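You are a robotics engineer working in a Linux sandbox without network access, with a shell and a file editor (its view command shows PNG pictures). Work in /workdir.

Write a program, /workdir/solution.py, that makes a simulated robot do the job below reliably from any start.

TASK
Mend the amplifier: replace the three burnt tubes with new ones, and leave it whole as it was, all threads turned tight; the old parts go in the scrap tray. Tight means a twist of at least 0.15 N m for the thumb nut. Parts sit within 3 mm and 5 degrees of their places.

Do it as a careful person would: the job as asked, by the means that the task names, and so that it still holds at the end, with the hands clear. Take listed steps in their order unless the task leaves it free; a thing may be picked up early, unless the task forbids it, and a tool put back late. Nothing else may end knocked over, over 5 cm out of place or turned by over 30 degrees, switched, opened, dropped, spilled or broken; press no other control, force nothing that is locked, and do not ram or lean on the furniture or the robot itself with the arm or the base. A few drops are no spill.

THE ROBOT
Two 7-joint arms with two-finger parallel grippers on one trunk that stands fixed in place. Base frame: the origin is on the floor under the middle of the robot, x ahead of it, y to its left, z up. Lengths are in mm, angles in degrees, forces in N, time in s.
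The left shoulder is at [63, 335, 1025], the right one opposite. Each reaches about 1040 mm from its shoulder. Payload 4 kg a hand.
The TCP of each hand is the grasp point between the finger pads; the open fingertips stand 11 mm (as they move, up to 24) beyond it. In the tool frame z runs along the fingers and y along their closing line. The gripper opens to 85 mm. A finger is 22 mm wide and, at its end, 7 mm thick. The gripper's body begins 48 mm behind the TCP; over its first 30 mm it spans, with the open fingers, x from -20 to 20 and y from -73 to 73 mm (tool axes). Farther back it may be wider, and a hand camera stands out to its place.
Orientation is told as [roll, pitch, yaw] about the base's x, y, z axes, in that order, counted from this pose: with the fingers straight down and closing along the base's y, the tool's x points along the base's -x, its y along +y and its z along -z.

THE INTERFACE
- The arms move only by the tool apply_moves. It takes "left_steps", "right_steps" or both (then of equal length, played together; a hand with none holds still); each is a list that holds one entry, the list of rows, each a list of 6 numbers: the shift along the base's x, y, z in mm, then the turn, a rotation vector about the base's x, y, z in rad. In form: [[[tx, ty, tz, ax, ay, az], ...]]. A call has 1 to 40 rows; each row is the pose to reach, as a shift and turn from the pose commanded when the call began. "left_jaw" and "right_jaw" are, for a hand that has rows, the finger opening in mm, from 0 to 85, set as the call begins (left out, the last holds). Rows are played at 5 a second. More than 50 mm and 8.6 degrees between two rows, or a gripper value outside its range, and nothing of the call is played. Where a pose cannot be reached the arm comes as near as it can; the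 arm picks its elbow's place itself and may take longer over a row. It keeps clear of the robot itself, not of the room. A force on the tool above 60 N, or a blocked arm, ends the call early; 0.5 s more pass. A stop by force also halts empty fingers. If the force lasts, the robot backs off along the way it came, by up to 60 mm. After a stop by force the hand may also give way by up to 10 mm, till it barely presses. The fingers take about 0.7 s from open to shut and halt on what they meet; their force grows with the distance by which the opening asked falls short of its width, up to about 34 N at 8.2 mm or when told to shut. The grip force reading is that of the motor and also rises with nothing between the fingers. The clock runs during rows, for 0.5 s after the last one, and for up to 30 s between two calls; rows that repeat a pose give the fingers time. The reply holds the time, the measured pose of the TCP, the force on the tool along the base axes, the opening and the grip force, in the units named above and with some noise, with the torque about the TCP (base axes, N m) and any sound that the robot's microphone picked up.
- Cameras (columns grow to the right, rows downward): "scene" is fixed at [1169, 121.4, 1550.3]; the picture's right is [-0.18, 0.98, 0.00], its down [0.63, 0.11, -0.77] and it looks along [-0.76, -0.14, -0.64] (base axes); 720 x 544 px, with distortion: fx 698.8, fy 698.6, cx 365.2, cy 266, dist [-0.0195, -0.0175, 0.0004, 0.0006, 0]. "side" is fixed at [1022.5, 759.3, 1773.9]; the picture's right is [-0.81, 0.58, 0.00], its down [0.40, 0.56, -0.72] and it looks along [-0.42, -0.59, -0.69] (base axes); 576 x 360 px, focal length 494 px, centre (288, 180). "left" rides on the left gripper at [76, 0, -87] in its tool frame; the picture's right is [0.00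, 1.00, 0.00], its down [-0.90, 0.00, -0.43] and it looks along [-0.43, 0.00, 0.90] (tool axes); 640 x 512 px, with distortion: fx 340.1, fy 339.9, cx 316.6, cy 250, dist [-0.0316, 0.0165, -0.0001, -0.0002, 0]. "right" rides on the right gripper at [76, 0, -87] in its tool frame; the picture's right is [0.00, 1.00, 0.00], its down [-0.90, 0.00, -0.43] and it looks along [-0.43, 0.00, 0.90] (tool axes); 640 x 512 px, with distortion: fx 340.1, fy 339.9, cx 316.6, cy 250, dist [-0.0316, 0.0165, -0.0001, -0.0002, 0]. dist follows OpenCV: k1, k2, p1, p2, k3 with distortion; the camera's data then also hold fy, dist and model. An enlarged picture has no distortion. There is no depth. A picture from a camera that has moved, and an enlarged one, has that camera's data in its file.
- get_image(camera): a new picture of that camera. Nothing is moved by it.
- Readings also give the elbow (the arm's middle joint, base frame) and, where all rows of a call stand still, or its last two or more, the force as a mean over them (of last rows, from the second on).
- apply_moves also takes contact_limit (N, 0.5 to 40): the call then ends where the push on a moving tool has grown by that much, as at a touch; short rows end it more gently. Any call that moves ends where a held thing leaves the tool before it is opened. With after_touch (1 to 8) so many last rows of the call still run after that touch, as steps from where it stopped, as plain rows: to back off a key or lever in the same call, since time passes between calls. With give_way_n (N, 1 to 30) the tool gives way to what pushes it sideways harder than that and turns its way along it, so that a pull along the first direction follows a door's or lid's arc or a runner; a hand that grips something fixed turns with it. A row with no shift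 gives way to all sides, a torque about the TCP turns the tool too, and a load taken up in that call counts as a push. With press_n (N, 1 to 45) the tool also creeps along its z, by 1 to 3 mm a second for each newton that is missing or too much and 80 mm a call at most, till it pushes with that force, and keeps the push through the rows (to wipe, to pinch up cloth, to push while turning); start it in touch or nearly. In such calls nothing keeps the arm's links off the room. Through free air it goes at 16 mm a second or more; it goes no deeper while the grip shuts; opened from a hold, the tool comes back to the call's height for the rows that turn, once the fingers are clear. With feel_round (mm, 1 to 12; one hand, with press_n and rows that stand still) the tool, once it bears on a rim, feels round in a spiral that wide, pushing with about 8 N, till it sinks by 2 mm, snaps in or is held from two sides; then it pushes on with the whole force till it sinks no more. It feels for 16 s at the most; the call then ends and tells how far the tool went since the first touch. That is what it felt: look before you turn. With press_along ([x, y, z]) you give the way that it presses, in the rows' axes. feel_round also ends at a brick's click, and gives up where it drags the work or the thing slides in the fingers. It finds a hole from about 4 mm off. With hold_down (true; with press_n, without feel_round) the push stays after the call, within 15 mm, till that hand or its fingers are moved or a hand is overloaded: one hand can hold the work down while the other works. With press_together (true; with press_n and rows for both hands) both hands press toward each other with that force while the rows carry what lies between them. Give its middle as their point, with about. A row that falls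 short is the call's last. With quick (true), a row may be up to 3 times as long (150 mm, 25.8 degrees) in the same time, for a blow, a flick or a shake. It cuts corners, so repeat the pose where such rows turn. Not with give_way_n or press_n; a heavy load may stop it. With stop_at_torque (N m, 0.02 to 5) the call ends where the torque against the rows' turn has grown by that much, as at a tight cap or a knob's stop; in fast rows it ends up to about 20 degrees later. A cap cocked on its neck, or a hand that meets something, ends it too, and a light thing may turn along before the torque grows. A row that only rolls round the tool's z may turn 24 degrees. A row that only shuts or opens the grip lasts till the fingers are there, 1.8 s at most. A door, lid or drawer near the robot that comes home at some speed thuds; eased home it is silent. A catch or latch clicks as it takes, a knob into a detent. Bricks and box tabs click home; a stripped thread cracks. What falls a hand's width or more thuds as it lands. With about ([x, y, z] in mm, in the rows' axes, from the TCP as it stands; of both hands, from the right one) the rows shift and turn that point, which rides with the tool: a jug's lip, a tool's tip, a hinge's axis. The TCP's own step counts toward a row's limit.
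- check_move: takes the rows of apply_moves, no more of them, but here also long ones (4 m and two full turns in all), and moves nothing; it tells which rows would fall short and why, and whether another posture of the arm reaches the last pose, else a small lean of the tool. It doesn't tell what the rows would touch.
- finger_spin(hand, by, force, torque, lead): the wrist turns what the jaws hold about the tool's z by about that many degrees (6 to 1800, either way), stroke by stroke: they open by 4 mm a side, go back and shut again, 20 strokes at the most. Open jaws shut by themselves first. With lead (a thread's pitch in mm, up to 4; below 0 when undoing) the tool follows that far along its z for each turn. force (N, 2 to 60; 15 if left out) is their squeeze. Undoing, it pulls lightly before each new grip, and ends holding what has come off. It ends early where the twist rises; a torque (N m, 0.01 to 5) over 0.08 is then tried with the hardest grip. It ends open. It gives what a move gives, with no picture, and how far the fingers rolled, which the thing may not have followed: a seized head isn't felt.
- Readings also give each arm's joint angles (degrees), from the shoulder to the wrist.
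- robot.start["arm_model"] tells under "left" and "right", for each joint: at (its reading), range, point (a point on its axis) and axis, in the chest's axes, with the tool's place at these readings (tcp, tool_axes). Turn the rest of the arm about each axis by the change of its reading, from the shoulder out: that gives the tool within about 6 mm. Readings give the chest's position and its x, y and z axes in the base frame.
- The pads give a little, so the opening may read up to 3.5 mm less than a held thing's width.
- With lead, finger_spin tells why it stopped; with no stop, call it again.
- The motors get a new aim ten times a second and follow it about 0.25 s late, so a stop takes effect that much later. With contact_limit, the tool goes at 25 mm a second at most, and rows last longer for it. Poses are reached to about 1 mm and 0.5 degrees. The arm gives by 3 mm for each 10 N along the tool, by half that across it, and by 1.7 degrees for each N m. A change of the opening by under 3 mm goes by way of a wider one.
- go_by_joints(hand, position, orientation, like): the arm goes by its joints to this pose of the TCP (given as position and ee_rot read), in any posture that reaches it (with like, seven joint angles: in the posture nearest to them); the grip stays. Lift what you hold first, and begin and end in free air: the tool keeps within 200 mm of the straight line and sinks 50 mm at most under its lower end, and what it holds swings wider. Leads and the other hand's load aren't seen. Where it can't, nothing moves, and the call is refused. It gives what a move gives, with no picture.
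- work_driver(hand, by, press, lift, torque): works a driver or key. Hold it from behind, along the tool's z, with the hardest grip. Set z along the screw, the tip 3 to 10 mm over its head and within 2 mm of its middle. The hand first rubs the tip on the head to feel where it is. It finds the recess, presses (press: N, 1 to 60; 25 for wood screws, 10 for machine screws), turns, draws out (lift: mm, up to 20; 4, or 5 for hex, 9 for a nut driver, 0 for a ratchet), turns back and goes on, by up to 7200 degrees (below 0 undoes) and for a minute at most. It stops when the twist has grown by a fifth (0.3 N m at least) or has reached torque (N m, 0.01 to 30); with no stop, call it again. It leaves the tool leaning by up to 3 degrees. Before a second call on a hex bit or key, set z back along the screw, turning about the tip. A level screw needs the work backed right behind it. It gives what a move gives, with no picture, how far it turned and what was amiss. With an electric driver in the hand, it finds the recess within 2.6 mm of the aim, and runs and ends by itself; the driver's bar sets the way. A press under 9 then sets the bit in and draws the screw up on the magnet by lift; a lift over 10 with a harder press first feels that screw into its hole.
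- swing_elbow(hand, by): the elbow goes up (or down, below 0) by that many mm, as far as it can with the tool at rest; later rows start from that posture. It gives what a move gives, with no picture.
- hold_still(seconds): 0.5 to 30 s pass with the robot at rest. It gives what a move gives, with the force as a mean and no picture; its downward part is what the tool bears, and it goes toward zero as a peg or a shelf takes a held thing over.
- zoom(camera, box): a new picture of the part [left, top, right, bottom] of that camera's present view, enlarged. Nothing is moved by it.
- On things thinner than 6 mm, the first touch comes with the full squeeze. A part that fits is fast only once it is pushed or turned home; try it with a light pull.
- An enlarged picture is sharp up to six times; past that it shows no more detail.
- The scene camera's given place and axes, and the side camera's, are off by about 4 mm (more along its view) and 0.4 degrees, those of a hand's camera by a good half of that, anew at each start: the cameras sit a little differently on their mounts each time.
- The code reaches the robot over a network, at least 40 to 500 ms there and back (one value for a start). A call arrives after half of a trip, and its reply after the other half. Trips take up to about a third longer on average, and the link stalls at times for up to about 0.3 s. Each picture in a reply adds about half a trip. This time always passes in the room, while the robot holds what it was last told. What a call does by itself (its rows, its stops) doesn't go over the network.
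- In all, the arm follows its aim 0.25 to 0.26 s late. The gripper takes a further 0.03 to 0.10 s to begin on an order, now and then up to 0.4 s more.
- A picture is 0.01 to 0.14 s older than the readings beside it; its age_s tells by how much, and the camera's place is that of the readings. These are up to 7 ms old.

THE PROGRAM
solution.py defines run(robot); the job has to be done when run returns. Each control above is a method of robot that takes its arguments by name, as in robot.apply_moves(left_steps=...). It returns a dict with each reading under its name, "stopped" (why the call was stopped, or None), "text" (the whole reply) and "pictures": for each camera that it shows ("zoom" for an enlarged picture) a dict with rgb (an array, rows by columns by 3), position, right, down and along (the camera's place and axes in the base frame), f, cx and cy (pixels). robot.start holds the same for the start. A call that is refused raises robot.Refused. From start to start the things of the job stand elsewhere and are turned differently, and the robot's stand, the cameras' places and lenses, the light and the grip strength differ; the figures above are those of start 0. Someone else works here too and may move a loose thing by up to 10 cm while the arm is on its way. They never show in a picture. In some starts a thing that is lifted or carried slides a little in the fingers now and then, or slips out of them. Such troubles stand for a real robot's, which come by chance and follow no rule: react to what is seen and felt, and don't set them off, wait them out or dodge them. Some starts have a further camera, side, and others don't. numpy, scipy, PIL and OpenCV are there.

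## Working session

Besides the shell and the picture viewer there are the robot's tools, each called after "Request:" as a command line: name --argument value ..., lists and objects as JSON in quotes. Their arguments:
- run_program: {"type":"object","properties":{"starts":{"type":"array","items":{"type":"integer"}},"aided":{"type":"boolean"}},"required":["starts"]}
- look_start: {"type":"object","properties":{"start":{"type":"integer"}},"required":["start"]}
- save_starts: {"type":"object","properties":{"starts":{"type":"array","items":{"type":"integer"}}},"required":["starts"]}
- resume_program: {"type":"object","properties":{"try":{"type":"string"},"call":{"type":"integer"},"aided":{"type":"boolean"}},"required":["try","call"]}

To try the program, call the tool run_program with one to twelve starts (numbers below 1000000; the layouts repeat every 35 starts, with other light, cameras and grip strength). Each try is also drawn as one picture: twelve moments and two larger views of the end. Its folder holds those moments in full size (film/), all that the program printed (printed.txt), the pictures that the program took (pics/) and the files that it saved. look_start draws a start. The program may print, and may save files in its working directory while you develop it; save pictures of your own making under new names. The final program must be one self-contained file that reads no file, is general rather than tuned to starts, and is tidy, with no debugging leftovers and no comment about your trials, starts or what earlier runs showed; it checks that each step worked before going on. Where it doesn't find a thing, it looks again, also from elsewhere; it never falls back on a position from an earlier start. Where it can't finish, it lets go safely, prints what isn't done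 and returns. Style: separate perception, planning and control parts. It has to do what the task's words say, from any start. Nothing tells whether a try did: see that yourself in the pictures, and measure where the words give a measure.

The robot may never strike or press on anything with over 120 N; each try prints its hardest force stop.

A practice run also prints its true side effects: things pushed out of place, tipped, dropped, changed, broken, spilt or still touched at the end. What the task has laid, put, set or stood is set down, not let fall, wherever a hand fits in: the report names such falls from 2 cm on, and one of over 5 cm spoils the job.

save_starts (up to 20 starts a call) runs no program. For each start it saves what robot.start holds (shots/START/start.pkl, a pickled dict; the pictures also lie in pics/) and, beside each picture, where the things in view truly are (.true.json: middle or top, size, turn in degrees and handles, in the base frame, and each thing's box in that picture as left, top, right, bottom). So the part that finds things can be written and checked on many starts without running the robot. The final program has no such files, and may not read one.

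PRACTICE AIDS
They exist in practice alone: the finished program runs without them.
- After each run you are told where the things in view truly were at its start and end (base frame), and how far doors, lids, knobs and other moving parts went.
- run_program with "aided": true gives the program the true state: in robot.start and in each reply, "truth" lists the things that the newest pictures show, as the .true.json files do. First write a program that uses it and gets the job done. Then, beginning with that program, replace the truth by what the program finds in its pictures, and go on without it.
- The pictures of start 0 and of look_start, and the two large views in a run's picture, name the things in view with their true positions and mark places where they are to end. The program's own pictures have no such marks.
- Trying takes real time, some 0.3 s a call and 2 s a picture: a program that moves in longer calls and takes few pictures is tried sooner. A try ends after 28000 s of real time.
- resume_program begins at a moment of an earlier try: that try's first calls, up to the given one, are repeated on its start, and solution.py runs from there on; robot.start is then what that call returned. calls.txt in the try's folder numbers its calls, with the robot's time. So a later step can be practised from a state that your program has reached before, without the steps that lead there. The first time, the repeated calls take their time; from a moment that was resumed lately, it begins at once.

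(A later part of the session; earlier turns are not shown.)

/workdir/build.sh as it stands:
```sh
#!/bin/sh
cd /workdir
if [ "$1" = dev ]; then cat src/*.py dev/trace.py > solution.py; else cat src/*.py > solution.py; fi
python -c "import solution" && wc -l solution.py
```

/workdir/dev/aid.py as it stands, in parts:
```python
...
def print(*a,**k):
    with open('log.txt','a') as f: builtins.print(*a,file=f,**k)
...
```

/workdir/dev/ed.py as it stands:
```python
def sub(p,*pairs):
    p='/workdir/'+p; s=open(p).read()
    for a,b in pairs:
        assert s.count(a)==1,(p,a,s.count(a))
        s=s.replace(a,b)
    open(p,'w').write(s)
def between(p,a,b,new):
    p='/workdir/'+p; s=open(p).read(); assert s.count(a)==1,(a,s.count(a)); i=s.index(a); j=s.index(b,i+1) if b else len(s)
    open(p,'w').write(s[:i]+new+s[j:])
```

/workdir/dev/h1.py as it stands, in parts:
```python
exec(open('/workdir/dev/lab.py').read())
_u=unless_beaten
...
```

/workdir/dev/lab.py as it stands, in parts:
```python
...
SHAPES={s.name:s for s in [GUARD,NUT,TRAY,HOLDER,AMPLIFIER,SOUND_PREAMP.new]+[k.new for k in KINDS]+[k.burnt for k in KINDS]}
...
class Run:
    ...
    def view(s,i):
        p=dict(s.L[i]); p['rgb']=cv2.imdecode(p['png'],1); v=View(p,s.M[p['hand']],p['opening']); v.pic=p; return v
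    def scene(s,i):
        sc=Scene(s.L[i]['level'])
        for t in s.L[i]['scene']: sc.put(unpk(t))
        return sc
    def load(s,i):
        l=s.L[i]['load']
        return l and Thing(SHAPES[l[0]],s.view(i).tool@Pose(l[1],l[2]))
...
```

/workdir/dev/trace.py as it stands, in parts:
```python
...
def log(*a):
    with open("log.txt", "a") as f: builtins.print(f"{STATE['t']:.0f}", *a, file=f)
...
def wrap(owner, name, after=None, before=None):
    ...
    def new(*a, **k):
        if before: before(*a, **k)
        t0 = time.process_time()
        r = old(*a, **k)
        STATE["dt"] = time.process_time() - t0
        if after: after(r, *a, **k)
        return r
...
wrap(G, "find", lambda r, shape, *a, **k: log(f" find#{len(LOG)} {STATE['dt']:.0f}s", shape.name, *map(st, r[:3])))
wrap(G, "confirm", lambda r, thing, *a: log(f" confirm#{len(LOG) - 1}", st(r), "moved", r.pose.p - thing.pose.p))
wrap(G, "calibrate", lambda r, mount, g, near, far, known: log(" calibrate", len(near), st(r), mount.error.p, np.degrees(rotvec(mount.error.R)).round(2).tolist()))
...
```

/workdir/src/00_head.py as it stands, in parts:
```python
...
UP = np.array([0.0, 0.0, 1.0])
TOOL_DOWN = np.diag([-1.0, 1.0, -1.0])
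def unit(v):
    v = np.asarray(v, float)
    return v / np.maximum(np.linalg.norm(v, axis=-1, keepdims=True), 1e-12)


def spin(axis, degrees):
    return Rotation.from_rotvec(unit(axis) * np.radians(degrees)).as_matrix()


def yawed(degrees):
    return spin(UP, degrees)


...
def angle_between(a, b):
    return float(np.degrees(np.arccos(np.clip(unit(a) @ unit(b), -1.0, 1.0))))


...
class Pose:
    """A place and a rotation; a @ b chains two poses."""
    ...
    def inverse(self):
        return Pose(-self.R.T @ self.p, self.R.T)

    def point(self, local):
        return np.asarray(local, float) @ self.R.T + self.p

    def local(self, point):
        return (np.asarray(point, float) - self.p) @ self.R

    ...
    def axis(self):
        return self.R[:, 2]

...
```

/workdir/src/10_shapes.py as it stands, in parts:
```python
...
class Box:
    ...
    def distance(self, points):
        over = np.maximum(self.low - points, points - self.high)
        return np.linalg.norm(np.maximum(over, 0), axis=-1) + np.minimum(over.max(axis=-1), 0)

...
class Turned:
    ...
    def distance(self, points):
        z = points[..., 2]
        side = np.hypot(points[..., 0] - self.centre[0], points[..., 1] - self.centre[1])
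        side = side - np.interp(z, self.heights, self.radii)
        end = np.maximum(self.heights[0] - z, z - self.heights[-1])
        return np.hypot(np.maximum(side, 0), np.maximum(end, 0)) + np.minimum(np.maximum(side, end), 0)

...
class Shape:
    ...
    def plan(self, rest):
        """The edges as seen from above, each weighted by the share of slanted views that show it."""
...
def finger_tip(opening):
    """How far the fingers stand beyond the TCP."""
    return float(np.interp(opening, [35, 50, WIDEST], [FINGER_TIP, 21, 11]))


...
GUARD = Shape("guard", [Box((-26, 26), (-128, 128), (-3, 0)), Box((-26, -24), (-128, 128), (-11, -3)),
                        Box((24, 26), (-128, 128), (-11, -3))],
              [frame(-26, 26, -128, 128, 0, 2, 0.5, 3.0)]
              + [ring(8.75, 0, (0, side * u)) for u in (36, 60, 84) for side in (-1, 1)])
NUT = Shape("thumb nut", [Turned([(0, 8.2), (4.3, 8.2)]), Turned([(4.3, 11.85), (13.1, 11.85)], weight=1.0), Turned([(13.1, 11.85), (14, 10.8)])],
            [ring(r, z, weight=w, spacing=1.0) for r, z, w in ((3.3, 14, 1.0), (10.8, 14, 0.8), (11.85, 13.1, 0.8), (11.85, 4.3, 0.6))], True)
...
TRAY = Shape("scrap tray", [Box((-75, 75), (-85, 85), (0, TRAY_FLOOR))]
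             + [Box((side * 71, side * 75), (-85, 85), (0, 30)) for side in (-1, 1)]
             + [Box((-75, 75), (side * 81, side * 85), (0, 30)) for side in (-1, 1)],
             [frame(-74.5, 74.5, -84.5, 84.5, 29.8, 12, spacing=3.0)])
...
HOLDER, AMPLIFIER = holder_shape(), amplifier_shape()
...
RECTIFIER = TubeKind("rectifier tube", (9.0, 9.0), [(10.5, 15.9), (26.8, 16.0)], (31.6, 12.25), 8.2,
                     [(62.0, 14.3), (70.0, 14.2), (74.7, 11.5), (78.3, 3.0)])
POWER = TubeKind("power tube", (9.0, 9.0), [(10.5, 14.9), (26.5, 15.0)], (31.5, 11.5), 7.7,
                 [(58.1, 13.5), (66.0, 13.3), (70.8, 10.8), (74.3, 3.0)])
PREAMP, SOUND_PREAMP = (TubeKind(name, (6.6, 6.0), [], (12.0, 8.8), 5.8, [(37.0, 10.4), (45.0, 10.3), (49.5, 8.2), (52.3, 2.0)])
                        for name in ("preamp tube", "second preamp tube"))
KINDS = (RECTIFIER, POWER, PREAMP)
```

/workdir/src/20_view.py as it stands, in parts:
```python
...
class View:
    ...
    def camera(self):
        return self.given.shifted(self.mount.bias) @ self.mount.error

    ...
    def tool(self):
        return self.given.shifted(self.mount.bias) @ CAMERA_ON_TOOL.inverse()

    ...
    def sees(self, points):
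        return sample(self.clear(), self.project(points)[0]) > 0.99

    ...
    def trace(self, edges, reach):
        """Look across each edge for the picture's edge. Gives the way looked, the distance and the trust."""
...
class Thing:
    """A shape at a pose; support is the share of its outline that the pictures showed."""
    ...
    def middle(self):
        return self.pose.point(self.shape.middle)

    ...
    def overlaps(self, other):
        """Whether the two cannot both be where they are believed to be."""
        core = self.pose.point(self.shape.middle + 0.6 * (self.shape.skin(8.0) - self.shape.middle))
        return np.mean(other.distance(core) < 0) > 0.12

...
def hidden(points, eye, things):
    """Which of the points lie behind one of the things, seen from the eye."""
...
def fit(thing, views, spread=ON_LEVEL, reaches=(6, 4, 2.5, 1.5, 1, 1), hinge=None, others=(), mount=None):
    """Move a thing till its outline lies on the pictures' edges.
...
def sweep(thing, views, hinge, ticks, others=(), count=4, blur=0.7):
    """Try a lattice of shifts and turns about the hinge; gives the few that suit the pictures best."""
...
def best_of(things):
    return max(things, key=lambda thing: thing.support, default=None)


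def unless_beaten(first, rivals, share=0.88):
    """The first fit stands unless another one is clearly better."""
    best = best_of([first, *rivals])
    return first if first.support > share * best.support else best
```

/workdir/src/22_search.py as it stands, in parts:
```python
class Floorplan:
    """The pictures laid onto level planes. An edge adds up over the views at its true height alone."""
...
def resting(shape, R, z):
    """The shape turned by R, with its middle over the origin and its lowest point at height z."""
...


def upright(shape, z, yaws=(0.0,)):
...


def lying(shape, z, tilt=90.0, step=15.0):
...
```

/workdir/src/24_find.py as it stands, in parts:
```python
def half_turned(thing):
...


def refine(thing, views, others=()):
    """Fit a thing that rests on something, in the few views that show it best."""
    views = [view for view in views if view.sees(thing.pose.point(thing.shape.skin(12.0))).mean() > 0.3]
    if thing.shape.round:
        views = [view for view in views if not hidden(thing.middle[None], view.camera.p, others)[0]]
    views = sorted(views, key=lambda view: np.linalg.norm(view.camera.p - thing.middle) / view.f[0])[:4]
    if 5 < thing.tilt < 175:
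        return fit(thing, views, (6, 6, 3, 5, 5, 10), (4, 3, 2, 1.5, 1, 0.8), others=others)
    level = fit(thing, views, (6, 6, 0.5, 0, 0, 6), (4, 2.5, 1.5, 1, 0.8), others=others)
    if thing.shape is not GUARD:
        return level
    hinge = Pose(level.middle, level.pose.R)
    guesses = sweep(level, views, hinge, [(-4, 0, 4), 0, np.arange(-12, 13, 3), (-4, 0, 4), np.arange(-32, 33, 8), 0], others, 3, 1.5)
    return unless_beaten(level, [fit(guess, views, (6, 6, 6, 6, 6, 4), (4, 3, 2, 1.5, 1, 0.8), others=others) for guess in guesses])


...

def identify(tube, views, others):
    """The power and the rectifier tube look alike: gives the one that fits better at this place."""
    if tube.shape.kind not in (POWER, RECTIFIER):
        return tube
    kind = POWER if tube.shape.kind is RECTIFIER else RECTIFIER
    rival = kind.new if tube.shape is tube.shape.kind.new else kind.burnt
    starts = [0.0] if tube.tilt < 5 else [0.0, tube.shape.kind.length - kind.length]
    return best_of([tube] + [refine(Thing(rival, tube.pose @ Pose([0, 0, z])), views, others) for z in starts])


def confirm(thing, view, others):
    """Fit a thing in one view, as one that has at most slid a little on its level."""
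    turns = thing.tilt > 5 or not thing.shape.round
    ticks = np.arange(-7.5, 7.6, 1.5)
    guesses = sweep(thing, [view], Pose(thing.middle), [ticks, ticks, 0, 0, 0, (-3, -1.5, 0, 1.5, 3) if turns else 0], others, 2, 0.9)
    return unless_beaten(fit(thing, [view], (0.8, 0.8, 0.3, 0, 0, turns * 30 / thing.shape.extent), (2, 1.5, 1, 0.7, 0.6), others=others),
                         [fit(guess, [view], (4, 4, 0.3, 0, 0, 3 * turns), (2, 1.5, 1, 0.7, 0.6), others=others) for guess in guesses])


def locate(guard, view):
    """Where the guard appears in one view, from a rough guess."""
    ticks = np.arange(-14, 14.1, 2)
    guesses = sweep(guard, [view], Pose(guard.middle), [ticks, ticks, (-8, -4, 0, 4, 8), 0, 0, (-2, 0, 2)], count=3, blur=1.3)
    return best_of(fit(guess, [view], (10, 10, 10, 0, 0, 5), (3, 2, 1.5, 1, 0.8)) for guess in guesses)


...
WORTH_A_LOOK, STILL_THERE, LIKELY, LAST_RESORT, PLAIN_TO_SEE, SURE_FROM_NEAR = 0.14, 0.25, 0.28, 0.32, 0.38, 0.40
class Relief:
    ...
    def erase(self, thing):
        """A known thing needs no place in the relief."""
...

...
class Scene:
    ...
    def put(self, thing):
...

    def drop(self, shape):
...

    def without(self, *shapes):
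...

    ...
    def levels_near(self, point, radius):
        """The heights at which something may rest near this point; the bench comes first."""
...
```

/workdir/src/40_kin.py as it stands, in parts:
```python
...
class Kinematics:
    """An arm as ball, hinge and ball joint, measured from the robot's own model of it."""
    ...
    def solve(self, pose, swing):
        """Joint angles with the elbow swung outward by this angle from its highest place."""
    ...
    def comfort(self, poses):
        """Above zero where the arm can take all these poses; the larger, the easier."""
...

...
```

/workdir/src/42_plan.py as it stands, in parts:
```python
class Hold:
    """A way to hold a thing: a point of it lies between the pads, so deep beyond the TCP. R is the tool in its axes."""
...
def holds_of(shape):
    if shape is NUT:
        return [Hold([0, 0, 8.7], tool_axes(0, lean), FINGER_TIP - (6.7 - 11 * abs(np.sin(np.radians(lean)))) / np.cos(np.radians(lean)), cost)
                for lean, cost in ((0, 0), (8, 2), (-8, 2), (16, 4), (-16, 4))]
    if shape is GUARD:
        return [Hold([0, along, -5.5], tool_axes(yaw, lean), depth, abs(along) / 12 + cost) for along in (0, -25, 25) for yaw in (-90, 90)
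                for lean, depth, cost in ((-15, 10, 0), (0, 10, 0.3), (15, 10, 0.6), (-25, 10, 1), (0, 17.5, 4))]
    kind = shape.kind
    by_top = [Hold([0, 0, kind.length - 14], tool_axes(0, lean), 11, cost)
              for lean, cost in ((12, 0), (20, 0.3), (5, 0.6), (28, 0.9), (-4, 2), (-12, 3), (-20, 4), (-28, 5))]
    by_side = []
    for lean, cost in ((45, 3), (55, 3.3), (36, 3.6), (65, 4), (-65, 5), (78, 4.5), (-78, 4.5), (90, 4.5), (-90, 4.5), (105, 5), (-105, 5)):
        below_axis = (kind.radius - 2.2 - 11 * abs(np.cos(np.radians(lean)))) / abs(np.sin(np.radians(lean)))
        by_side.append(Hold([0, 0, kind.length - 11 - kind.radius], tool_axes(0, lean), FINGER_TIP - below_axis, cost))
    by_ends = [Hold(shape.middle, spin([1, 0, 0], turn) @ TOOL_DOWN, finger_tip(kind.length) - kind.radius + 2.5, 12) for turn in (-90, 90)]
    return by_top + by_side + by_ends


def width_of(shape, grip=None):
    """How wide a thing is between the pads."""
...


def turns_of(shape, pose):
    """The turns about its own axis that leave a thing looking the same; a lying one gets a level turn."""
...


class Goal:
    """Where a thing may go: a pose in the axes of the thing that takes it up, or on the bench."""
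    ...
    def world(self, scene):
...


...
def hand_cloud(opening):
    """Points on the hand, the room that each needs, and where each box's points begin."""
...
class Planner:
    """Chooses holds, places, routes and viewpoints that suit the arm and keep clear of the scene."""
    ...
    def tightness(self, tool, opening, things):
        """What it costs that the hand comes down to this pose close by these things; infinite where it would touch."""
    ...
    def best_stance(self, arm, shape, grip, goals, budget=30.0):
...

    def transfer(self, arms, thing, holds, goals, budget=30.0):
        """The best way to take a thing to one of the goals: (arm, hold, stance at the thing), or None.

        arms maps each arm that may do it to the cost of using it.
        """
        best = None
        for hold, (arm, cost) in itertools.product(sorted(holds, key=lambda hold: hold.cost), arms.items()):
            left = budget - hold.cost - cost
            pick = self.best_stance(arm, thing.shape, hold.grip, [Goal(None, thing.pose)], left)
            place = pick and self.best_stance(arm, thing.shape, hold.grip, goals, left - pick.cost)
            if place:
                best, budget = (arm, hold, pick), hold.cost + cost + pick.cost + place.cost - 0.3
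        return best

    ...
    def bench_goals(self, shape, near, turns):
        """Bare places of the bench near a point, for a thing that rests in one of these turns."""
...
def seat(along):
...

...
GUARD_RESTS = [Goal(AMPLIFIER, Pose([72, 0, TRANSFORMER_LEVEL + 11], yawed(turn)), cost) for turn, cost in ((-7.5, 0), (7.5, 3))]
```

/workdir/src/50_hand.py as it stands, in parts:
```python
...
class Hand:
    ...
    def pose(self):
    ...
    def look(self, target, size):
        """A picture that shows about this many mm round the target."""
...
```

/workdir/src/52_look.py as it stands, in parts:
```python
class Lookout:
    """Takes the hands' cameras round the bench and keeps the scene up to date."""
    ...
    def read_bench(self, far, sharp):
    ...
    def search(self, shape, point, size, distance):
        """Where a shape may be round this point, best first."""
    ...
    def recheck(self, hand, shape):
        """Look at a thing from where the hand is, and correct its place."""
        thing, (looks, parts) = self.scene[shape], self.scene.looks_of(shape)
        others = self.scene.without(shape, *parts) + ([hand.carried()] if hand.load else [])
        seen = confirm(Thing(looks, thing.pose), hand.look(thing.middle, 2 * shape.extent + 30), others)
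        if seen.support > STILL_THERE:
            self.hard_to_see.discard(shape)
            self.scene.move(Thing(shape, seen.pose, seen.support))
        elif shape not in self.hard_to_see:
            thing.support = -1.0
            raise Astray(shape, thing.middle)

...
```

View /workdir/m.png

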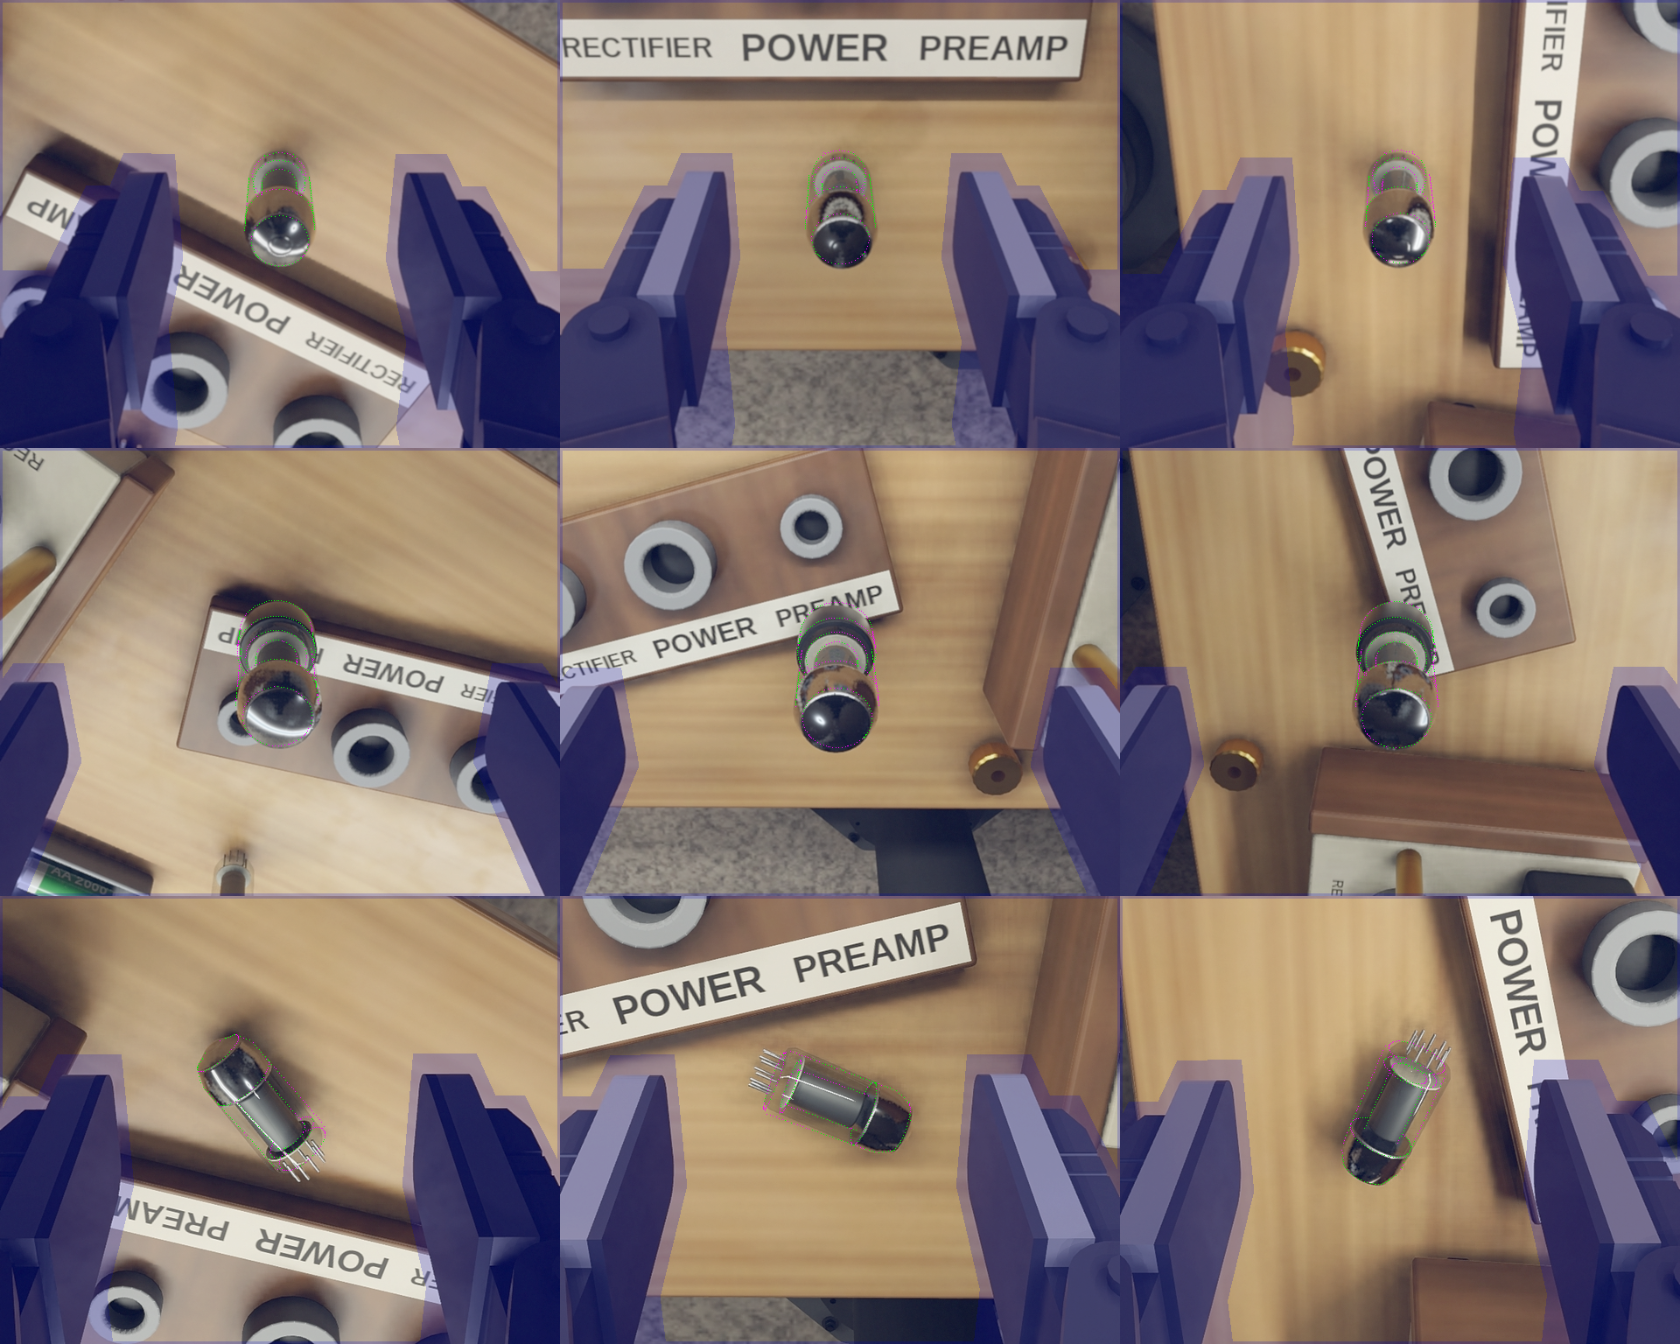

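```bash
cd /workdir; cat > /tmp/e.py <<'EOF'
exec(open('/workdir/dev/ed.py').read())
between('src/24_find.py','def refine(','def identify','''def best_views(thing, views, others):
    """The few views that show a thing best."""
    views = [view for view in views if view.sees(thing.skin(12.0)).mean() > 0.3]
    if thing.shape.round:
        views = [view for view in views if not hidden(thing.middle[None], view.camera.p, others)[0]]
    return sorted(views, key=lambda view: np.linalg.norm(view.camera.p - thing.middle) / view.f[0])[:4]


def refine(thing, views, others=()):
    """Fit a thing that rests on something."""
    views = best_views(thing, views, others)
    if 5 < thing.tilt < 175:
        return fit(thing, views, (6, 6, 3, 5, 5, 10), (4, 3, 2, 1.5, 1, 0.8), others=others)
    level = fit(thing, views, (6, 6, 0.5, 0, 0, 6), (4, 2.5, 1.5, 1, 0.8), others=others)
    if thing.shape is not GUARD:
        return level
    hinge = Pose(level.middle, level.pose.R)
    guesses = sweep(level, views, hinge, [(-4, 0, 4), 0, np.arange(-12, 13, 3), (-4, 0, 4), np.arange(-32, 33, 8), 0], others, 3, 1.5)
    return unless_beaten(level, [fit(guess, views, (6, 6, 6, 6, 6, 4), (4, 3, 2, 1.5, 1, 0.8), others=others) for guess in guesses])


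def could_rest(thing, level, others):
    """Whether a thing is clear of the others, and yet is borne by one of them or by the level."""
    skin = thing.skin(12.0)
    return (not any(thing.overlaps(other) for other in others)
            and (skin[:, 2].min() < level + 4 or any(other.distance(skin).min() < 4 for other in others)))


def distinct(things):
    """The things best first, without those that stand in a better one's place."""
    things = sorted(things, key=lambda thing: -thing.support)
    return [thing for i, thing in enumerate(things) if not any(thing.overlaps(better) for better in things[:i])]


def find(shape, plan, views, levels, others, thorough=False):
    """Where a shape may be, best first: a coarse search on the plan, then a fit in the views."""
    if shape.kind:
        tilts = (92, 106, 76) if thorough else (92,)
        searches = [(sum((upright(shape, z) for z in levels), []), 0.0)]
        searches += [(sum((lying(shape, z, tilt) for z in levels[:None if thorough and tilt == 92 else 1]), []), 0.4) for tilt in tilts]
    elif shape.round:
        searches = [([resting(shape, spin([0, 1, 0], tilt), z) for z in levels for tilt in (0, 180)], 0.0)]
    else:
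        yaws = np.arange(-90, 90, 3.0) if shape is GUARD or shape is TRAY else np.arange(-180, 180, 3.0)
        searches = [(sum((upright(shape, z, yaws) for z in levels), []), 0.0)]
    found = []
    for rests, on_wood in searches:
        guesses = plan.search(shape, rests, 30 if shape.round else 2, 12.0 if shape.round else 40.0, on_wood)
        guesses = [guess for guess in guesses if could_rest(guess, levels[0], others)][:12]
        for rank, guess in enumerate(guesses):
            thing = best_of(refine(way, views, others) for way in [guess] + [half_turned(guess)] * bool(on_wood))
            if rank < 2 or thing.support > LIKELY:
                thing = best_of([thing, confirm(thing, best_views(thing, views, others), others)])
            if thing.support > PLAIN_TO_SEE + 0.1 * thorough and identify(thing, views, others).shape is shape:
                return [thing]
            found.append(thing)
    return [thing for thing in distinct(found)[:4] if thing.support > WORTH_A_LOOK and identify(thing, views, others).shape is shape]


''')
between('src/24_find.py','def confirm(','def locate','''def confirm(thing, views, others):
    """Fit a thing as one that has at most slid a little on its level."""
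    ticks, reaches = np.arange(-7.5, 7.6, 1.5), (2, 1.5, 1, 0.7, 0.6)
    turn = max(1.5, 90 / thing.shape.extent) * (thing.tilt > 5 or not thing.shape.round)
    guesses = sweep(thing, views, Pose(thing.middle), [ticks, ticks, 0, 0, 0, np.unique(turn * np.arange(-2, 3))], others, 2, 0.9)
    return unless_beaten(fit(thing, views, (0.8, 0.8, 0.3, 0, 0, bool(turn) * 30 / thing.shape.extent), reaches, others=others),
                         [fit(guess, views, (4, 4, 0.3, 0, 0, 2 * turn), reaches, others=others) for guess in guesses])


''')
sub('src/52_look.py',("hand.look(thing.middle, 2 * shape.extent + 30), others)","[hand.look(thing.middle, 2 * shape.extent + 30)], others)"))
sub('dev/trace.py',('wrap(G, "confirm", lambda r, thing, *a: log(','wrap(G, "confirm", lambda r, thing, views, o: traceback.extract_stack()[-3].name == "recheck" and log('))
EOF
python /tmp/e.py; ./build.sh dev
cat > dev/s1.py <<'EOF'
exec(open('/workdir/dev/lab.py').read())
import re
for d in sys.argv[1:]:
    r=Run(d)
    for l in open(r.d+'/log.txt'):
        m=re.match(r'\d+  find#(\d+) (\d+)s (new \w+ tube)',l)
        if not m: continue
        n=int(m[1]); shape=SHAPES[m[3]]
        if 'search' not in r.L[n-1]['tag']: continue
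        vs=[r.view(i) for i in range(n-3,n) if 'search' in r.L[i]['tag']]
        sc=r.scene(n-1); oth=sc.without(shape)
        # target = nearest point to the optical axes of the zooms
        A=0;b=0
        for v in vs:
            dr=unit(v.camera.R@np.r_[(np.array([320,256])-v.centre)/v.f,1]); Q=np.eye(3)-np.outer(dr,dr); A=A+Q; b=b+Q@v.camera.p
        P=np.linalg.solve(A,b); dist=np.linalg.norm(vs[0].camera.p-P); size=90+2*shape.extent if dist<280 and vs[0].f[0]>345 else 270+2*shape.extent
        T=[t for v in vs for t in v.pic['truth'] or [] if t['name']=='tube' and abs(t['size'][0]-2*shape.high[0])<1.1 and t['centre'][2]<870]
        t0=time.time(); f=find(shape,Floorplan(vs,P-size/2,P+size/2,oth),vs,sc.levels_near(P,size/2),oth,True)
        print(d[4:],n,m[3][4:9],f'{size:.0f} {time.time()-t0:.0f}s','inview' if T and np.abs(T[0]['centre']-P)[:2].max()<size/2 else 'out',[(round(x.support,2),T and round(float(np.linalg.norm(x.middle-T[0]['centre'])),1)) for x in f[:3]].__str__().replace('np.float64',''),'was',re.findall(r' s(0\.\d+)',l)[:1],flush=True)
EOF
(python dev/s1.py 018_start66 018_start54 018_start44 018_start63 > /tmp/a.txt &); python dev/s1.py 018_start46 018_start65 018_start69 018_start50; sleep 20; cat /tmp/a.txt
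```

```text
2262 solution.py
start46 53 power 166 2s inview [((0.63), 0.9)] was ['0.63']
start46 61 pream 144 2s inview [((0.56), 1.3)] was ['0.56']
start46 69 recti 170 20s out [((0.16), 552.7)] was ['0.28']
start46 72 recti 170 21s out [((0.28), 441.8), ((0.22), 443.7), ((0.22), 468.7)] was ['0.27']
start46 75 recti 170 23s out [((0.19), 433.4), ((0.15), 497.4)] was ['0.18']
start46 78 recti 170 23s out [] was ['0.20']
start46 81 recti 170 18s out [((0.28), 351.7), ((0.25), 479.9), ((0.23), 415.6)] was ['0.21']
start46 84 recti 170 20s out [((0.34), 439.4), ((0.26), 414.2), ((0.24), 300.8)] was ['0.28']
start46 87 recti 170 19s out [((0.3), 417.8), ((0.26), 416.1)] was ['0.25']
start46 90 recti 170 15s out [] was ['0.25']
start46 93 recti 170 18s out [((0.33), 495.9), ((0.23), 516.2)] was ['0.37']
start65 53 power 166 2s inview [((0.67), 1.2)] was ['0.67']
start65 61 recti 170 2s inview [((0.61), 1.1)] was ['0.61']
start65 69 pream 144 11s inview [((0.48), 1.0), ((0.19), 61.8)] was ['0.48']
start69 53 pream 144 1s inview [((0.61), 1.6)] was ['0.61']
start69 61 power 166 5s inview [((0.51), 1.5)] was ['0.51']
start69 66 power 166 4s inview [((0.5), 1.9)] was ['0.51']
start69 74 recti 170 16s inview [((0.48), 0.9), ((0.18), 80.7)] was ['0.48']
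start50 53 power 166 1s inview [((0.69), 0.6)] was ['0.69']
start50 61 pream 144 1s inview [((0.57), 0.4)] was ['0.57']
start50 69 recti 170 15s inview [((0.44), 0.4), ((0.35), 111.8)] was ['0.44']
start66 53 power 166 2s inview [((0.64), 1.0)] was ['0.64']
start66 61 pream 144 2s inview [((0.56), 1.1)] was ['0.20']
start66 64 pream 144 10s inview [((0.47), 1.2), ((0.17), 57.4), ((0.17), 62.1)] was ['0.25']
start66 67 pream 144 9s out [((0.18), 139.2), ((0.15), 86.0), ((0.15), 64.7)] was ['0.15']
start66 70 pream 144 10s out [((0.23), 49.8)] was ['0.25']
start66 73 pream 144 14s out [((0.23), 217.0), ((0.21), 101.1), ((0.2), 92.2)] was ['0.21']
start66 76 pream 144 13s out [((0.26), 121.5), ((0.25), 31.2), ((0.18), 63.9)] was ['0.33']
start66 79 pream 144 10s out [((0.28), 121.7), ((0.21), 76.9), ((0.16), 93.3)] was ['0.30']
start66 82 pream 144 1s inview [((0.57), 1.3)] was ['0.57']
start66 90 recti 170 17s inview [((0.45), 1.3), ((0.35), 75.2)] was ['0.45']
start66 95 recti 170 14s inview [((0.44), 1.0)] was ['0.44']
start54 53 power 166 2s inview [((0.63), 1.3)] was ['0.39']
start54 57 power 166 1s inview [((0.6), 1.0)] was ['0.60']
start54 65 recti 170 2s inview [((0.63), 1.3)] was ['0.63']
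start54 73 pream 144 2s inview [((0.57), 1.6)] was ['0.57']
start44 54 power 166 2s inview [((0.65), 1.5)] was ['0.65']
start44 62 recti 170 2s inview [((0.6), 1.1)] was ['0.60']
start44 70 pream 144 12s out [((0.15), 429.4)] was ['0.15']
start44 73 pream 144 13s inview [((0.44), 1.1), ((0.18), 59.3), ((0.14), 80.2)] was ['0.35']
start63 54 recti 170 2s inview [((0.64), 0.1)] was ['0.64']
start63 62 pream 144 1s inview [((0.59), 0.9)] was ['0.59']
start63 70 power 166 6s inview [((0.53), 0.8)] was ['0.51']
```

```bash
cd /workdir; cat > dev/s2.py <<'EOF'
exec(open('/workdir/dev/lab.py').read())
from types import SimpleNamespace as NS
def bench(d):
    r=Run(d); idx=[i for i,p in enumerate(r.L) if p['tag'].endswith('overlook') or p['tag'].endswith('survey')]
    vs=[r.view(i) for i in idx]; far=[v for v in vs if v.f[0]<400]; sharp=[v for v in vs if v.f[0]>=400]
    sc=r.scene(idx[-1]); pl=Planner(sc); lo=Lookout(NS(hands=[NS(mount=m) for m in r.M.values()]),pl)
    lo.read_bench(far,sharp); return r,sc,pl,lo
def arms_of(s):
    st=pickle.load(open(f'/workdir/shots/{s}/start.pkl','rb'))
    chest=Pose(st['chest position'],np.array(st['chest axes']).T)
    return {h:Kinematics(st['arm_model'][h],chest) for h in ('right','left')}
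if __name__=='__main__':
  for d in sys.argv[1:]:
    t0=time.time(); r,sc,pl,lo=bench(d); out=f'{d} {time.time()-t0:.0f}s'
    for k in KINDS:
        T=[t for p in r.L[:28] for t in p['truth'] or [] if t['name']=='tube' and abs(t['size'][0]-2*k.new.high[0])<1.1 and t['centre'][2]<870]
        out+=f" | {k.name[:5]} t{T[0]['tilt']} "+(f"s{sc[k.new].support:.2f} e{np.linalg.norm(sc[k.new].middle-T[0]['centre']):.1f}" if k.new in sc else 'NONE')
    print(out,flush=True)
EOF
(python dev/s2.py 018_start66 018_start54 018_start44 018_start63 017_start0 017_start6 > /tmp/a.txt &); python dev/s2.py 018_start46 018_start65 018_start69 018_start50 017_start13 017_start34; sleep 20; cat /tmp/a.txt
```

```text
018_start46 59s | recti t106 s0.36 e1.0 | power t0 s0.56 e1.0 | pream t0 s0.45 e1.1
018_start65 30s | recti t0 s0.56 e0.9 | power t0 s0.66 e0.9 | pream t90 s0.35 e0.9
018_start69 47s | recti t92 s0.39 e0.9 | power t93 s0.49 e1.8 | pream t0 s0.52 e1.6
018_start50 39s | recti t92 s0.40 e0.5 | power t0 s0.60 e0.8 | pream t0 s0.43 e0.5
017_start13 35s | recti t0 s0.59 e0.9 | power t0 s0.55 e1.2 | pream t90 s0.35 e1.3
017_start34 44s | recti t92 s0.40 e1.1 | power t93 s0.50 e1.0 | pream t0 s0.51 e1.0
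018_start66 32s | recti t92 s0.43 e0.8 | power t0 s0.55 e1.2 | pream t0 s0.53 e1.1
018_start54 20s | recti t0 s0.56 e1.2 | power t0 s0.57 e1.4 | pream t0 s0.51 e0.9
018_start44 27s | recti t0 s0.60 e1.1 | power t0 s0.61 e1.4 | pream t90 s0.30 e1.0
018_start63 34s | recti t0 s0.57 e0.6 | power t96 s0.54 e0.8 | pream t0 s0.46 e0.8
017_start0 38s | recti t0 s0.59 e1.1 | power t0 s0.65 e1.5 | pream t90 s0.40 e0.7
017_start6 36s | recti t0 s0.60 e2.0 | power t0 s0.52 e2.3 | pream t90 s0.41 e1.8
```

```bash
cd /workdir; cat > dev/s3.py <<'EOF'
src=open('/workdir/dev/s2.py').read().split("if __name__")[0]; exec(src)
def do(pl,arms,shape,goals):
    t0=time.time(); sc=pl.scene
    r=pl.transfer({a:0 for a in arms.values()},sc[shape],holds_of(shape),goals)
    if not r: print(f' [{shape.name[:9]} NONE {len(goals)}]',end=''); return False
    arm,hold,pick=r; place=pl.best_stance(arm,shape,hold.grip,goals)
    print(f" [{shape.name[4:9]} {'R' if arm is arms['right'] else 'L'} h{angle_between(hold.grip.axis,[0,0,-1]):.0f} w{width_of(shape,hold.grip):.0f} c{hold.cost}+{pick.cost:.1f}/{place.cost:.1f} jaw{pick.jaw:.0f} tilt{angle_between(pick.tool.axis,-UP):.0f} {time.time()-t0:.0f}s]",end='')
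    sc.put(Thing(shape,place.goal.world(sc))); return place
for d in sys.argv[1:]:
    r,sc,pl,lo=bench(d); arms=arms_of(int(d.split('start')[1])%35); print(d,end=':')
    for s in (NUT,GUARD,*[k.burnt for k in KINDS]): sc.drop(s)
    sc.put(Thing(GUARD,GUARD_RESTS[0].world(sc)))
    for k,u in sorted(zip(KINDS,(82,36,-40)),key=lambda ku:(sc[ku[0].new].tilt>5)-sc[ku[0].new].support):
        sc.relief.erase(sc[k.new])
        for i in range(3):
            if do(pl,arms,k.new,[Goal(AMPLIFIER,seat(u))]): break
            m=sc[k.new].middle
            if do(pl,arms,k.new,pl.bench_goals(k.new,m,[np.eye(3)])): continue
            do(pl,arms,k.new,pl.bench_goals(k.new,m,[yawed(y)@spin([0,1,0],92) for y in (150,180,210)]))
    print(flush=True)
EOF
(python dev/s3.py 018_start46 018_start44 > /tmp/a.txt &); python dev/s3.py 018_start65 018_start69; sleep 20; cat /tmp/a.txt
```

```text
018_start65: [power L h12 w27 c0+0.0/0.2 jaw45 tilt12 1s] [recti L h12 w29 c0+0.4/0.2 jaw47 tilt12 1s] [new pream NONE 1] [new pream NONE 12] [new pream NONE 12] [new pream NONE 1] [new pream NONE 12] [new pream NONE 12] [new pream NONE 1] [new pream NONE 12] [new pream NONE 12]
018_start69: [pream L h12 w21 c0+0.0/0.4 jaw39 tilt12 0s] [new power NONE 1] [new power NONE 12] [power L h90 w27 c4.5+1.0/1.9 jaw45 tilt1 1s] [power L h55 w27 c3.3+0.5/3.1 jaw45 tilt37 4s] [recti L h65 w29 c5+7.2/4.2 jaw38 tilt28 6s]
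018_start46: [power L h12 w27 c0+0.1/0.2 jaw45 tilt12 2s] [pream L h12 w21 c0+0.1/1.4 jaw39 tilt12 1s] [new recti NONE 1] [recti R h78 w29 c4.5+18.2/3.5 jaw47 tilt31 5s] [recti L h12 w29 c0+0.0/0.2 jaw47 tilt12 1s]
018_start44: [power L h12 w27 c0+0.0/0.2 jaw45 tilt12 0s] [recti R h12 w29 c0+0.0/0.4 jaw47 tilt12 1s] [pream L h90 w21 c4.5+0.1/5.9 jaw39 tilt1 5s]
```

```bash
cd /workdir; cat > /tmp/t.py <<'EOF'
src=open('/workdir/dev/s2.py').read().split("if __name__")[0]; exec(src)
r,sc,pl,lo=bench('018_start65'); arms=arms_of(30)
for s in (NUT,GUARD,*[k.burnt for k in KINDS],POWER.new,RECTIFIER.new): sc.drop(s)
T=sc[PREAMP.new]; sc.relief.erase(T); print(sc[AMPLIFIER].pose.local(T.middle), T.pose.axis@sc[AMPLIFIER].pose.R)
for h in holds_of(PREAMP.new)[-2:]:
    for turn in turns_of(T.shape,T.pose):
        tool=T.pose@turn@h.grip.inverse()
        if tool.axis[2]<-0.6:
            pts,needs,st=hand_cloud(52); P=tool.point(pts)
            d=sc[AMPLIFIER].distance(P)-needs
            print(tool.axis,tool.p,[round(a.comfort([tool]),1) for a in arms.values()],pl.tightness(tool,52.3,sc.without(T.shape)),pl.tightness(tool,61.3,sc.without()),'low',(P[:,2]-needs).min()-sc.level,'amp',d.min(),pts[d.argmin()])
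v=r.view(68); cv2.imwrite('/workdir/m.png',np.hstack([r.view(i).rgb for i in (66,67,68)])[...,::-1])
EOF
python /tmp/t.py
```

```text
[-17.67 151.67  10.34] [-0.93 -0.37 -0.03]
[-0.12  0.7  -0.71] [564.16  59.51 819.58] [np.float64(34.2), np.float64(-6.3)] inf inf low -5.126266291032152 amp -23.964210054903 [-19.5  -18.   -35.57]
[-0.07  0.49 -0.87] [563.61  62.02 821.56] [np.float64(33.9), np.float64(12.9)] inf inf low -4.1175038599607205 amp -12.476854913503082 [-19.5  -24.91 -35.57]
[-0.03  0.26 -0.97] [563.    64.96 822.8 ] [np.float64(42.4), np.float64(8.7)] inf inf low -2.262902627164408 amp -7.196557926549315 [-11.   -26.    -0.68]
[ 0.03  0.   -1.  ] [562.37  68.12 823.23] [np.float64(41.9), np.float64(8.8)] inf inf low 0.31114939821497956 amp -6.537647317244226 [-14.   -26.25 -17.57]
[ 0.07 -0.25 -0.97] [561.76  71.28 822.8 ] [np.float64(21.6), np.float64(13.0)] inf inf low -2.262902627164408 amp -5.827338583599652 [-11.   -26.    20.43]
[ 0.12 -0.49 -0.87] [561.21  74.23 821.56] [np.float64(0.2), np.float64(21.9)] inf inf low -4.117503859960607 amp -6.629311429024836 [-11.   -26.    20.43]
[ 0.15 -0.69 -0.71] [560.77  76.77 819.58] [np.float64(-41.4), np.float64(17.0)] inf inf low -5.126266291032152 amp -6.575121559473968 [-11.   -26.    20.43]
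[-0.12  0.7  -0.71] [564.16  59.51 819.58] [np.float64(34.2), np.float64(-6.3)] inf inf low -5.126266291032152 amp -27.97476891340693 [ 74.67 -14.   -81.  ]
[-0.07  0.49 -0.87] [563.61  62.02 821.56] [np.float64(33.8), np.float64(16.0)] inf inf low -4.1175038599607205 amp -12.476854913503082 [ 19.5   24.91 -35.57]
[-0.03  0.26 -0.97] [563.    64.96 822.8 ] [np.float64(37.0), np.float64(35.9)] inf inf low -2.262902627164408 amp -7.196557926549315 [11.   26.   -0.68]
[ 0.03  0.   -1.  ] [562.37  68.12 823.23] [np.float64(30.0), np.float64(46.6)] inf inf low 0.31114939821509324 amp -6.537647317244226 [ 14.    26.25 -17.57]
[ 0.07 -0.25 -0.97] [561.76  71.28 822.8 ] [np.float64(21.6), np.float64(28.3)] inf inf low -2.262902627164408 amp -7.745198257533497 [ 67.22  -7.   -81.  ]
[ 0.12 -0.49 -0.87] [561.21  74.23 821.56] [np.float64(0.2), np.float64(21.9)] inf inf low -4.117503859960607 amp -6.629311429024836 [11.   26.   20.43]
[ 0.15 -0.69 -0.71] [560.77  76.77 819.58] [np.float64(-41.4), np.float64(17.0)] inf inf low -5.126266291032152 amp -6.575121559473968 [11.   26.   20.43]
```

View /workdir/m.png

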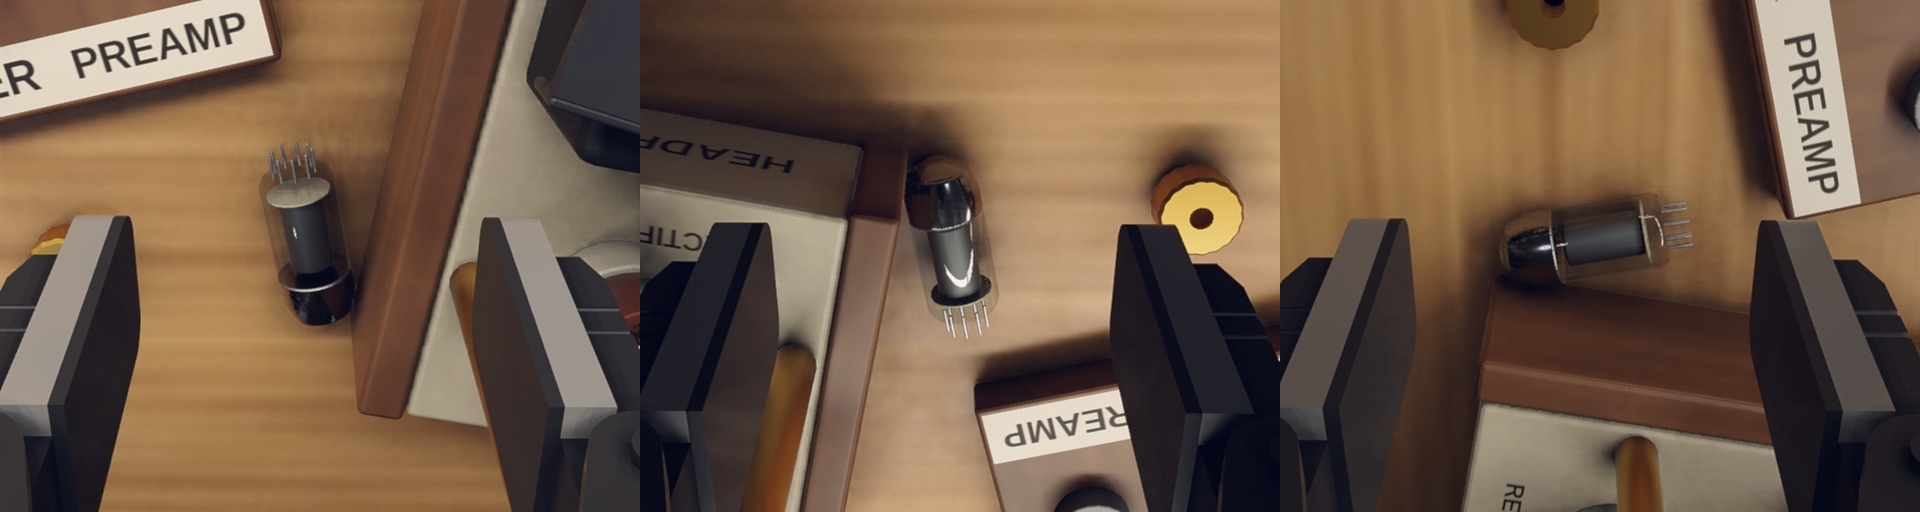

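```bash
cd /workdir; cat > /tmp/e.py <<'EOF'
exec(open('/workdir/dev/ed.py').read())
sub('src/42_plan.py',
 ("    by_ends = [Hold(shape.middle, spin([1, 0, 0], turn) @ TOOL_DOWN, finger_tip(kind.length) - kind.radius + 2.5, 12) for turn in (-90, 90)]\n",
  "    by_ends = [Hold([aside, 0, kind.length / 2], spin([1, 0, 0], turn) @ TOOL_DOWN, finger_tip(kind.length) - kind.radius + 2.5, 9 + abs(aside) / 2)\n"
  "               for turn in (-90, 90) for aside in (0, -5, 5, -7.5, 7.5)]\n"),
 ("def transfer(self, arms, thing, holds, goals, budget=30.0):","def transfer(self, arms, thing, holds, goals, budget=36.0):"))
EOF
python /tmp/e.py; (python dev/s3.py 018_start46 018_start50 > /tmp/a.txt &); python dev/s3.py 018_start65 018_start63; sleep 20; cat /tmp/a.txt
```

```text
018_start65: [power L h12 w27 c0+0.0/0.2 jaw45 tilt12 1s] [recti L h12 w29 c0+0.4/0.2 jaw47 tilt12 1s] [new pream NONE 1] [new pream NONE 12] [new pream NONE 12] [new pream NONE 1] [new pream NONE 12] [new pream NONE 12] [new pream NONE 1] [new pream NONE 12] [new pream NONE 12]
018_start63: [recti R h12 w29 c0+0.3/0.3 jaw47 tilt12 1s] [pream L h12 w21 c0+0.0/1.1 jaw39 tilt12 1s] [power L h36 w27 c3.6+9.3/3.6 jaw45 tilt59 10s]
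018_start46: [power L h12 w27 c0+0.1/0.2 jaw45 tilt12 1s] [pream L h12 w21 c0+0.1/1.4 jaw39 tilt12 1s] [new recti NONE 1] [recti R h78 w29 c4.5+18.2/3.5 jaw47 tilt31 7s] [recti L h12 w29 c0+0.0/0.2 jaw47 tilt12 1s]
018_start50: [power L h12 w27 c0+0.0/0.2 jaw45 tilt12 1s] [pream R h20 w21 c0.3+1.0/1.2 jaw39 tilt20 2s] [recti L h55 w29 c3.3+0.9/3.0 jaw47 tilt36 4s]
```

```bash
cd /workdir; cat > /tmp/t.py <<'EOF'
src=open('/workdir/dev/s2.py').read().split("if __name__")[0]; exec(src)
r,sc,pl,lo=bench('018_start65'); arms=arms_of(30)
for s in (NUT,GUARD,*[k.burnt for k in KINDS],POWER.new,RECTIFIER.new): sc.drop(s)
T=sc[PREAMP.new]; sc.relief.erase(T); print(sc[AMPLIFIER].pose.local(T.middle), T.pose.axis@sc[AMPLIFIER].pose.R)
for h in holds_of(PREAMP.new)[-10:]:
    for turn in turns_of(T.shape,T.pose):
        tool=T.pose@turn@h.grip.inverse()
        if tool.axis[2]<-0.99:
            pts,needs,st=hand_cloud(61); P=tool.point(pts)
            d=sc[AMPLIFIER].distance(P)-needs; e=sc[HOLDER].distance(P)-needs
            print(tool.p,[round(float(a.comfort([tool])),1) for a in arms.values()],pl.tightness(tool,52.3,sc.without(T.shape)),pl.tightness(tool,61.3,sc.without()),'low',(P[:,2]-needs).min()-sc.level,'amp',d.min(),pts[d.argmin()],e.min())
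EOF
python /tmp/t.py
```

```text
[-17.67 151.67  10.34] [-0.93 -0.37 -0.03]
[562.37  68.12 823.23] [41.9, 8.8] inf inf low 2.7660534046993916 amp -6.24366297896766 [-14.   -26.5  -20.14] 7.672375340941275
[561.41  73.03 823.23] [40.8, 8.8] inf inf low 2.7660534046993916 amp -7.335964990325066 [-46.    3.8 -82. ] 7.471729586467492
[563.34  63.21 823.23] [43.1, 8.7] inf inf low 2.7660534046993916 amp -6.19639379725615 [ -38.     7.6 -111. ] 7.873021095415058
[560.93  75.48 823.23] [40.2, 8.8] inf inf low 2.7660534046993916 amp -6.356172561584682 [-46.    3.8 -82. ] 7.371406709230544
[563.82  60.76 823.23] [43.6, 8.7] inf inf low 2.7660534046993916 amp -6.0602368664926916 [ -6.   -26.5  -20.14] 7.973343972651899
[562.37  68.12 823.23] [30.0, 46.6] inf inf low 2.7660534046993916 amp -6.24366297896766 [ 14.    26.5  -20.14] 7.672375340941275
[563.34  63.21 823.23] [30.1, 47.0] inf inf low 2.7660534046993916 amp -6.546753542633047 [ 37.44  -7.   -81.  ] 7.873021095415058
[561.41  73.03 823.23] [29.9, 46.2] inf inf low 2.7660534046993916 amp -7.241510804475995 [ 44.89  -7.   -81.  ] 7.471729586467492
[563.82  60.76 823.23] [30.1, 47.2] inf inf low 2.7660534046993916 amp -6.0602368664926844 [  6.    26.5  -20.14] 7.973343972651899
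[560.93  75.48 823.23] [29.9, 46.1] inf inf low 2.7660534046993916 amp -5.412709822578545 [ 44.89  -7.   -81.  ] 7.371406709230544
```

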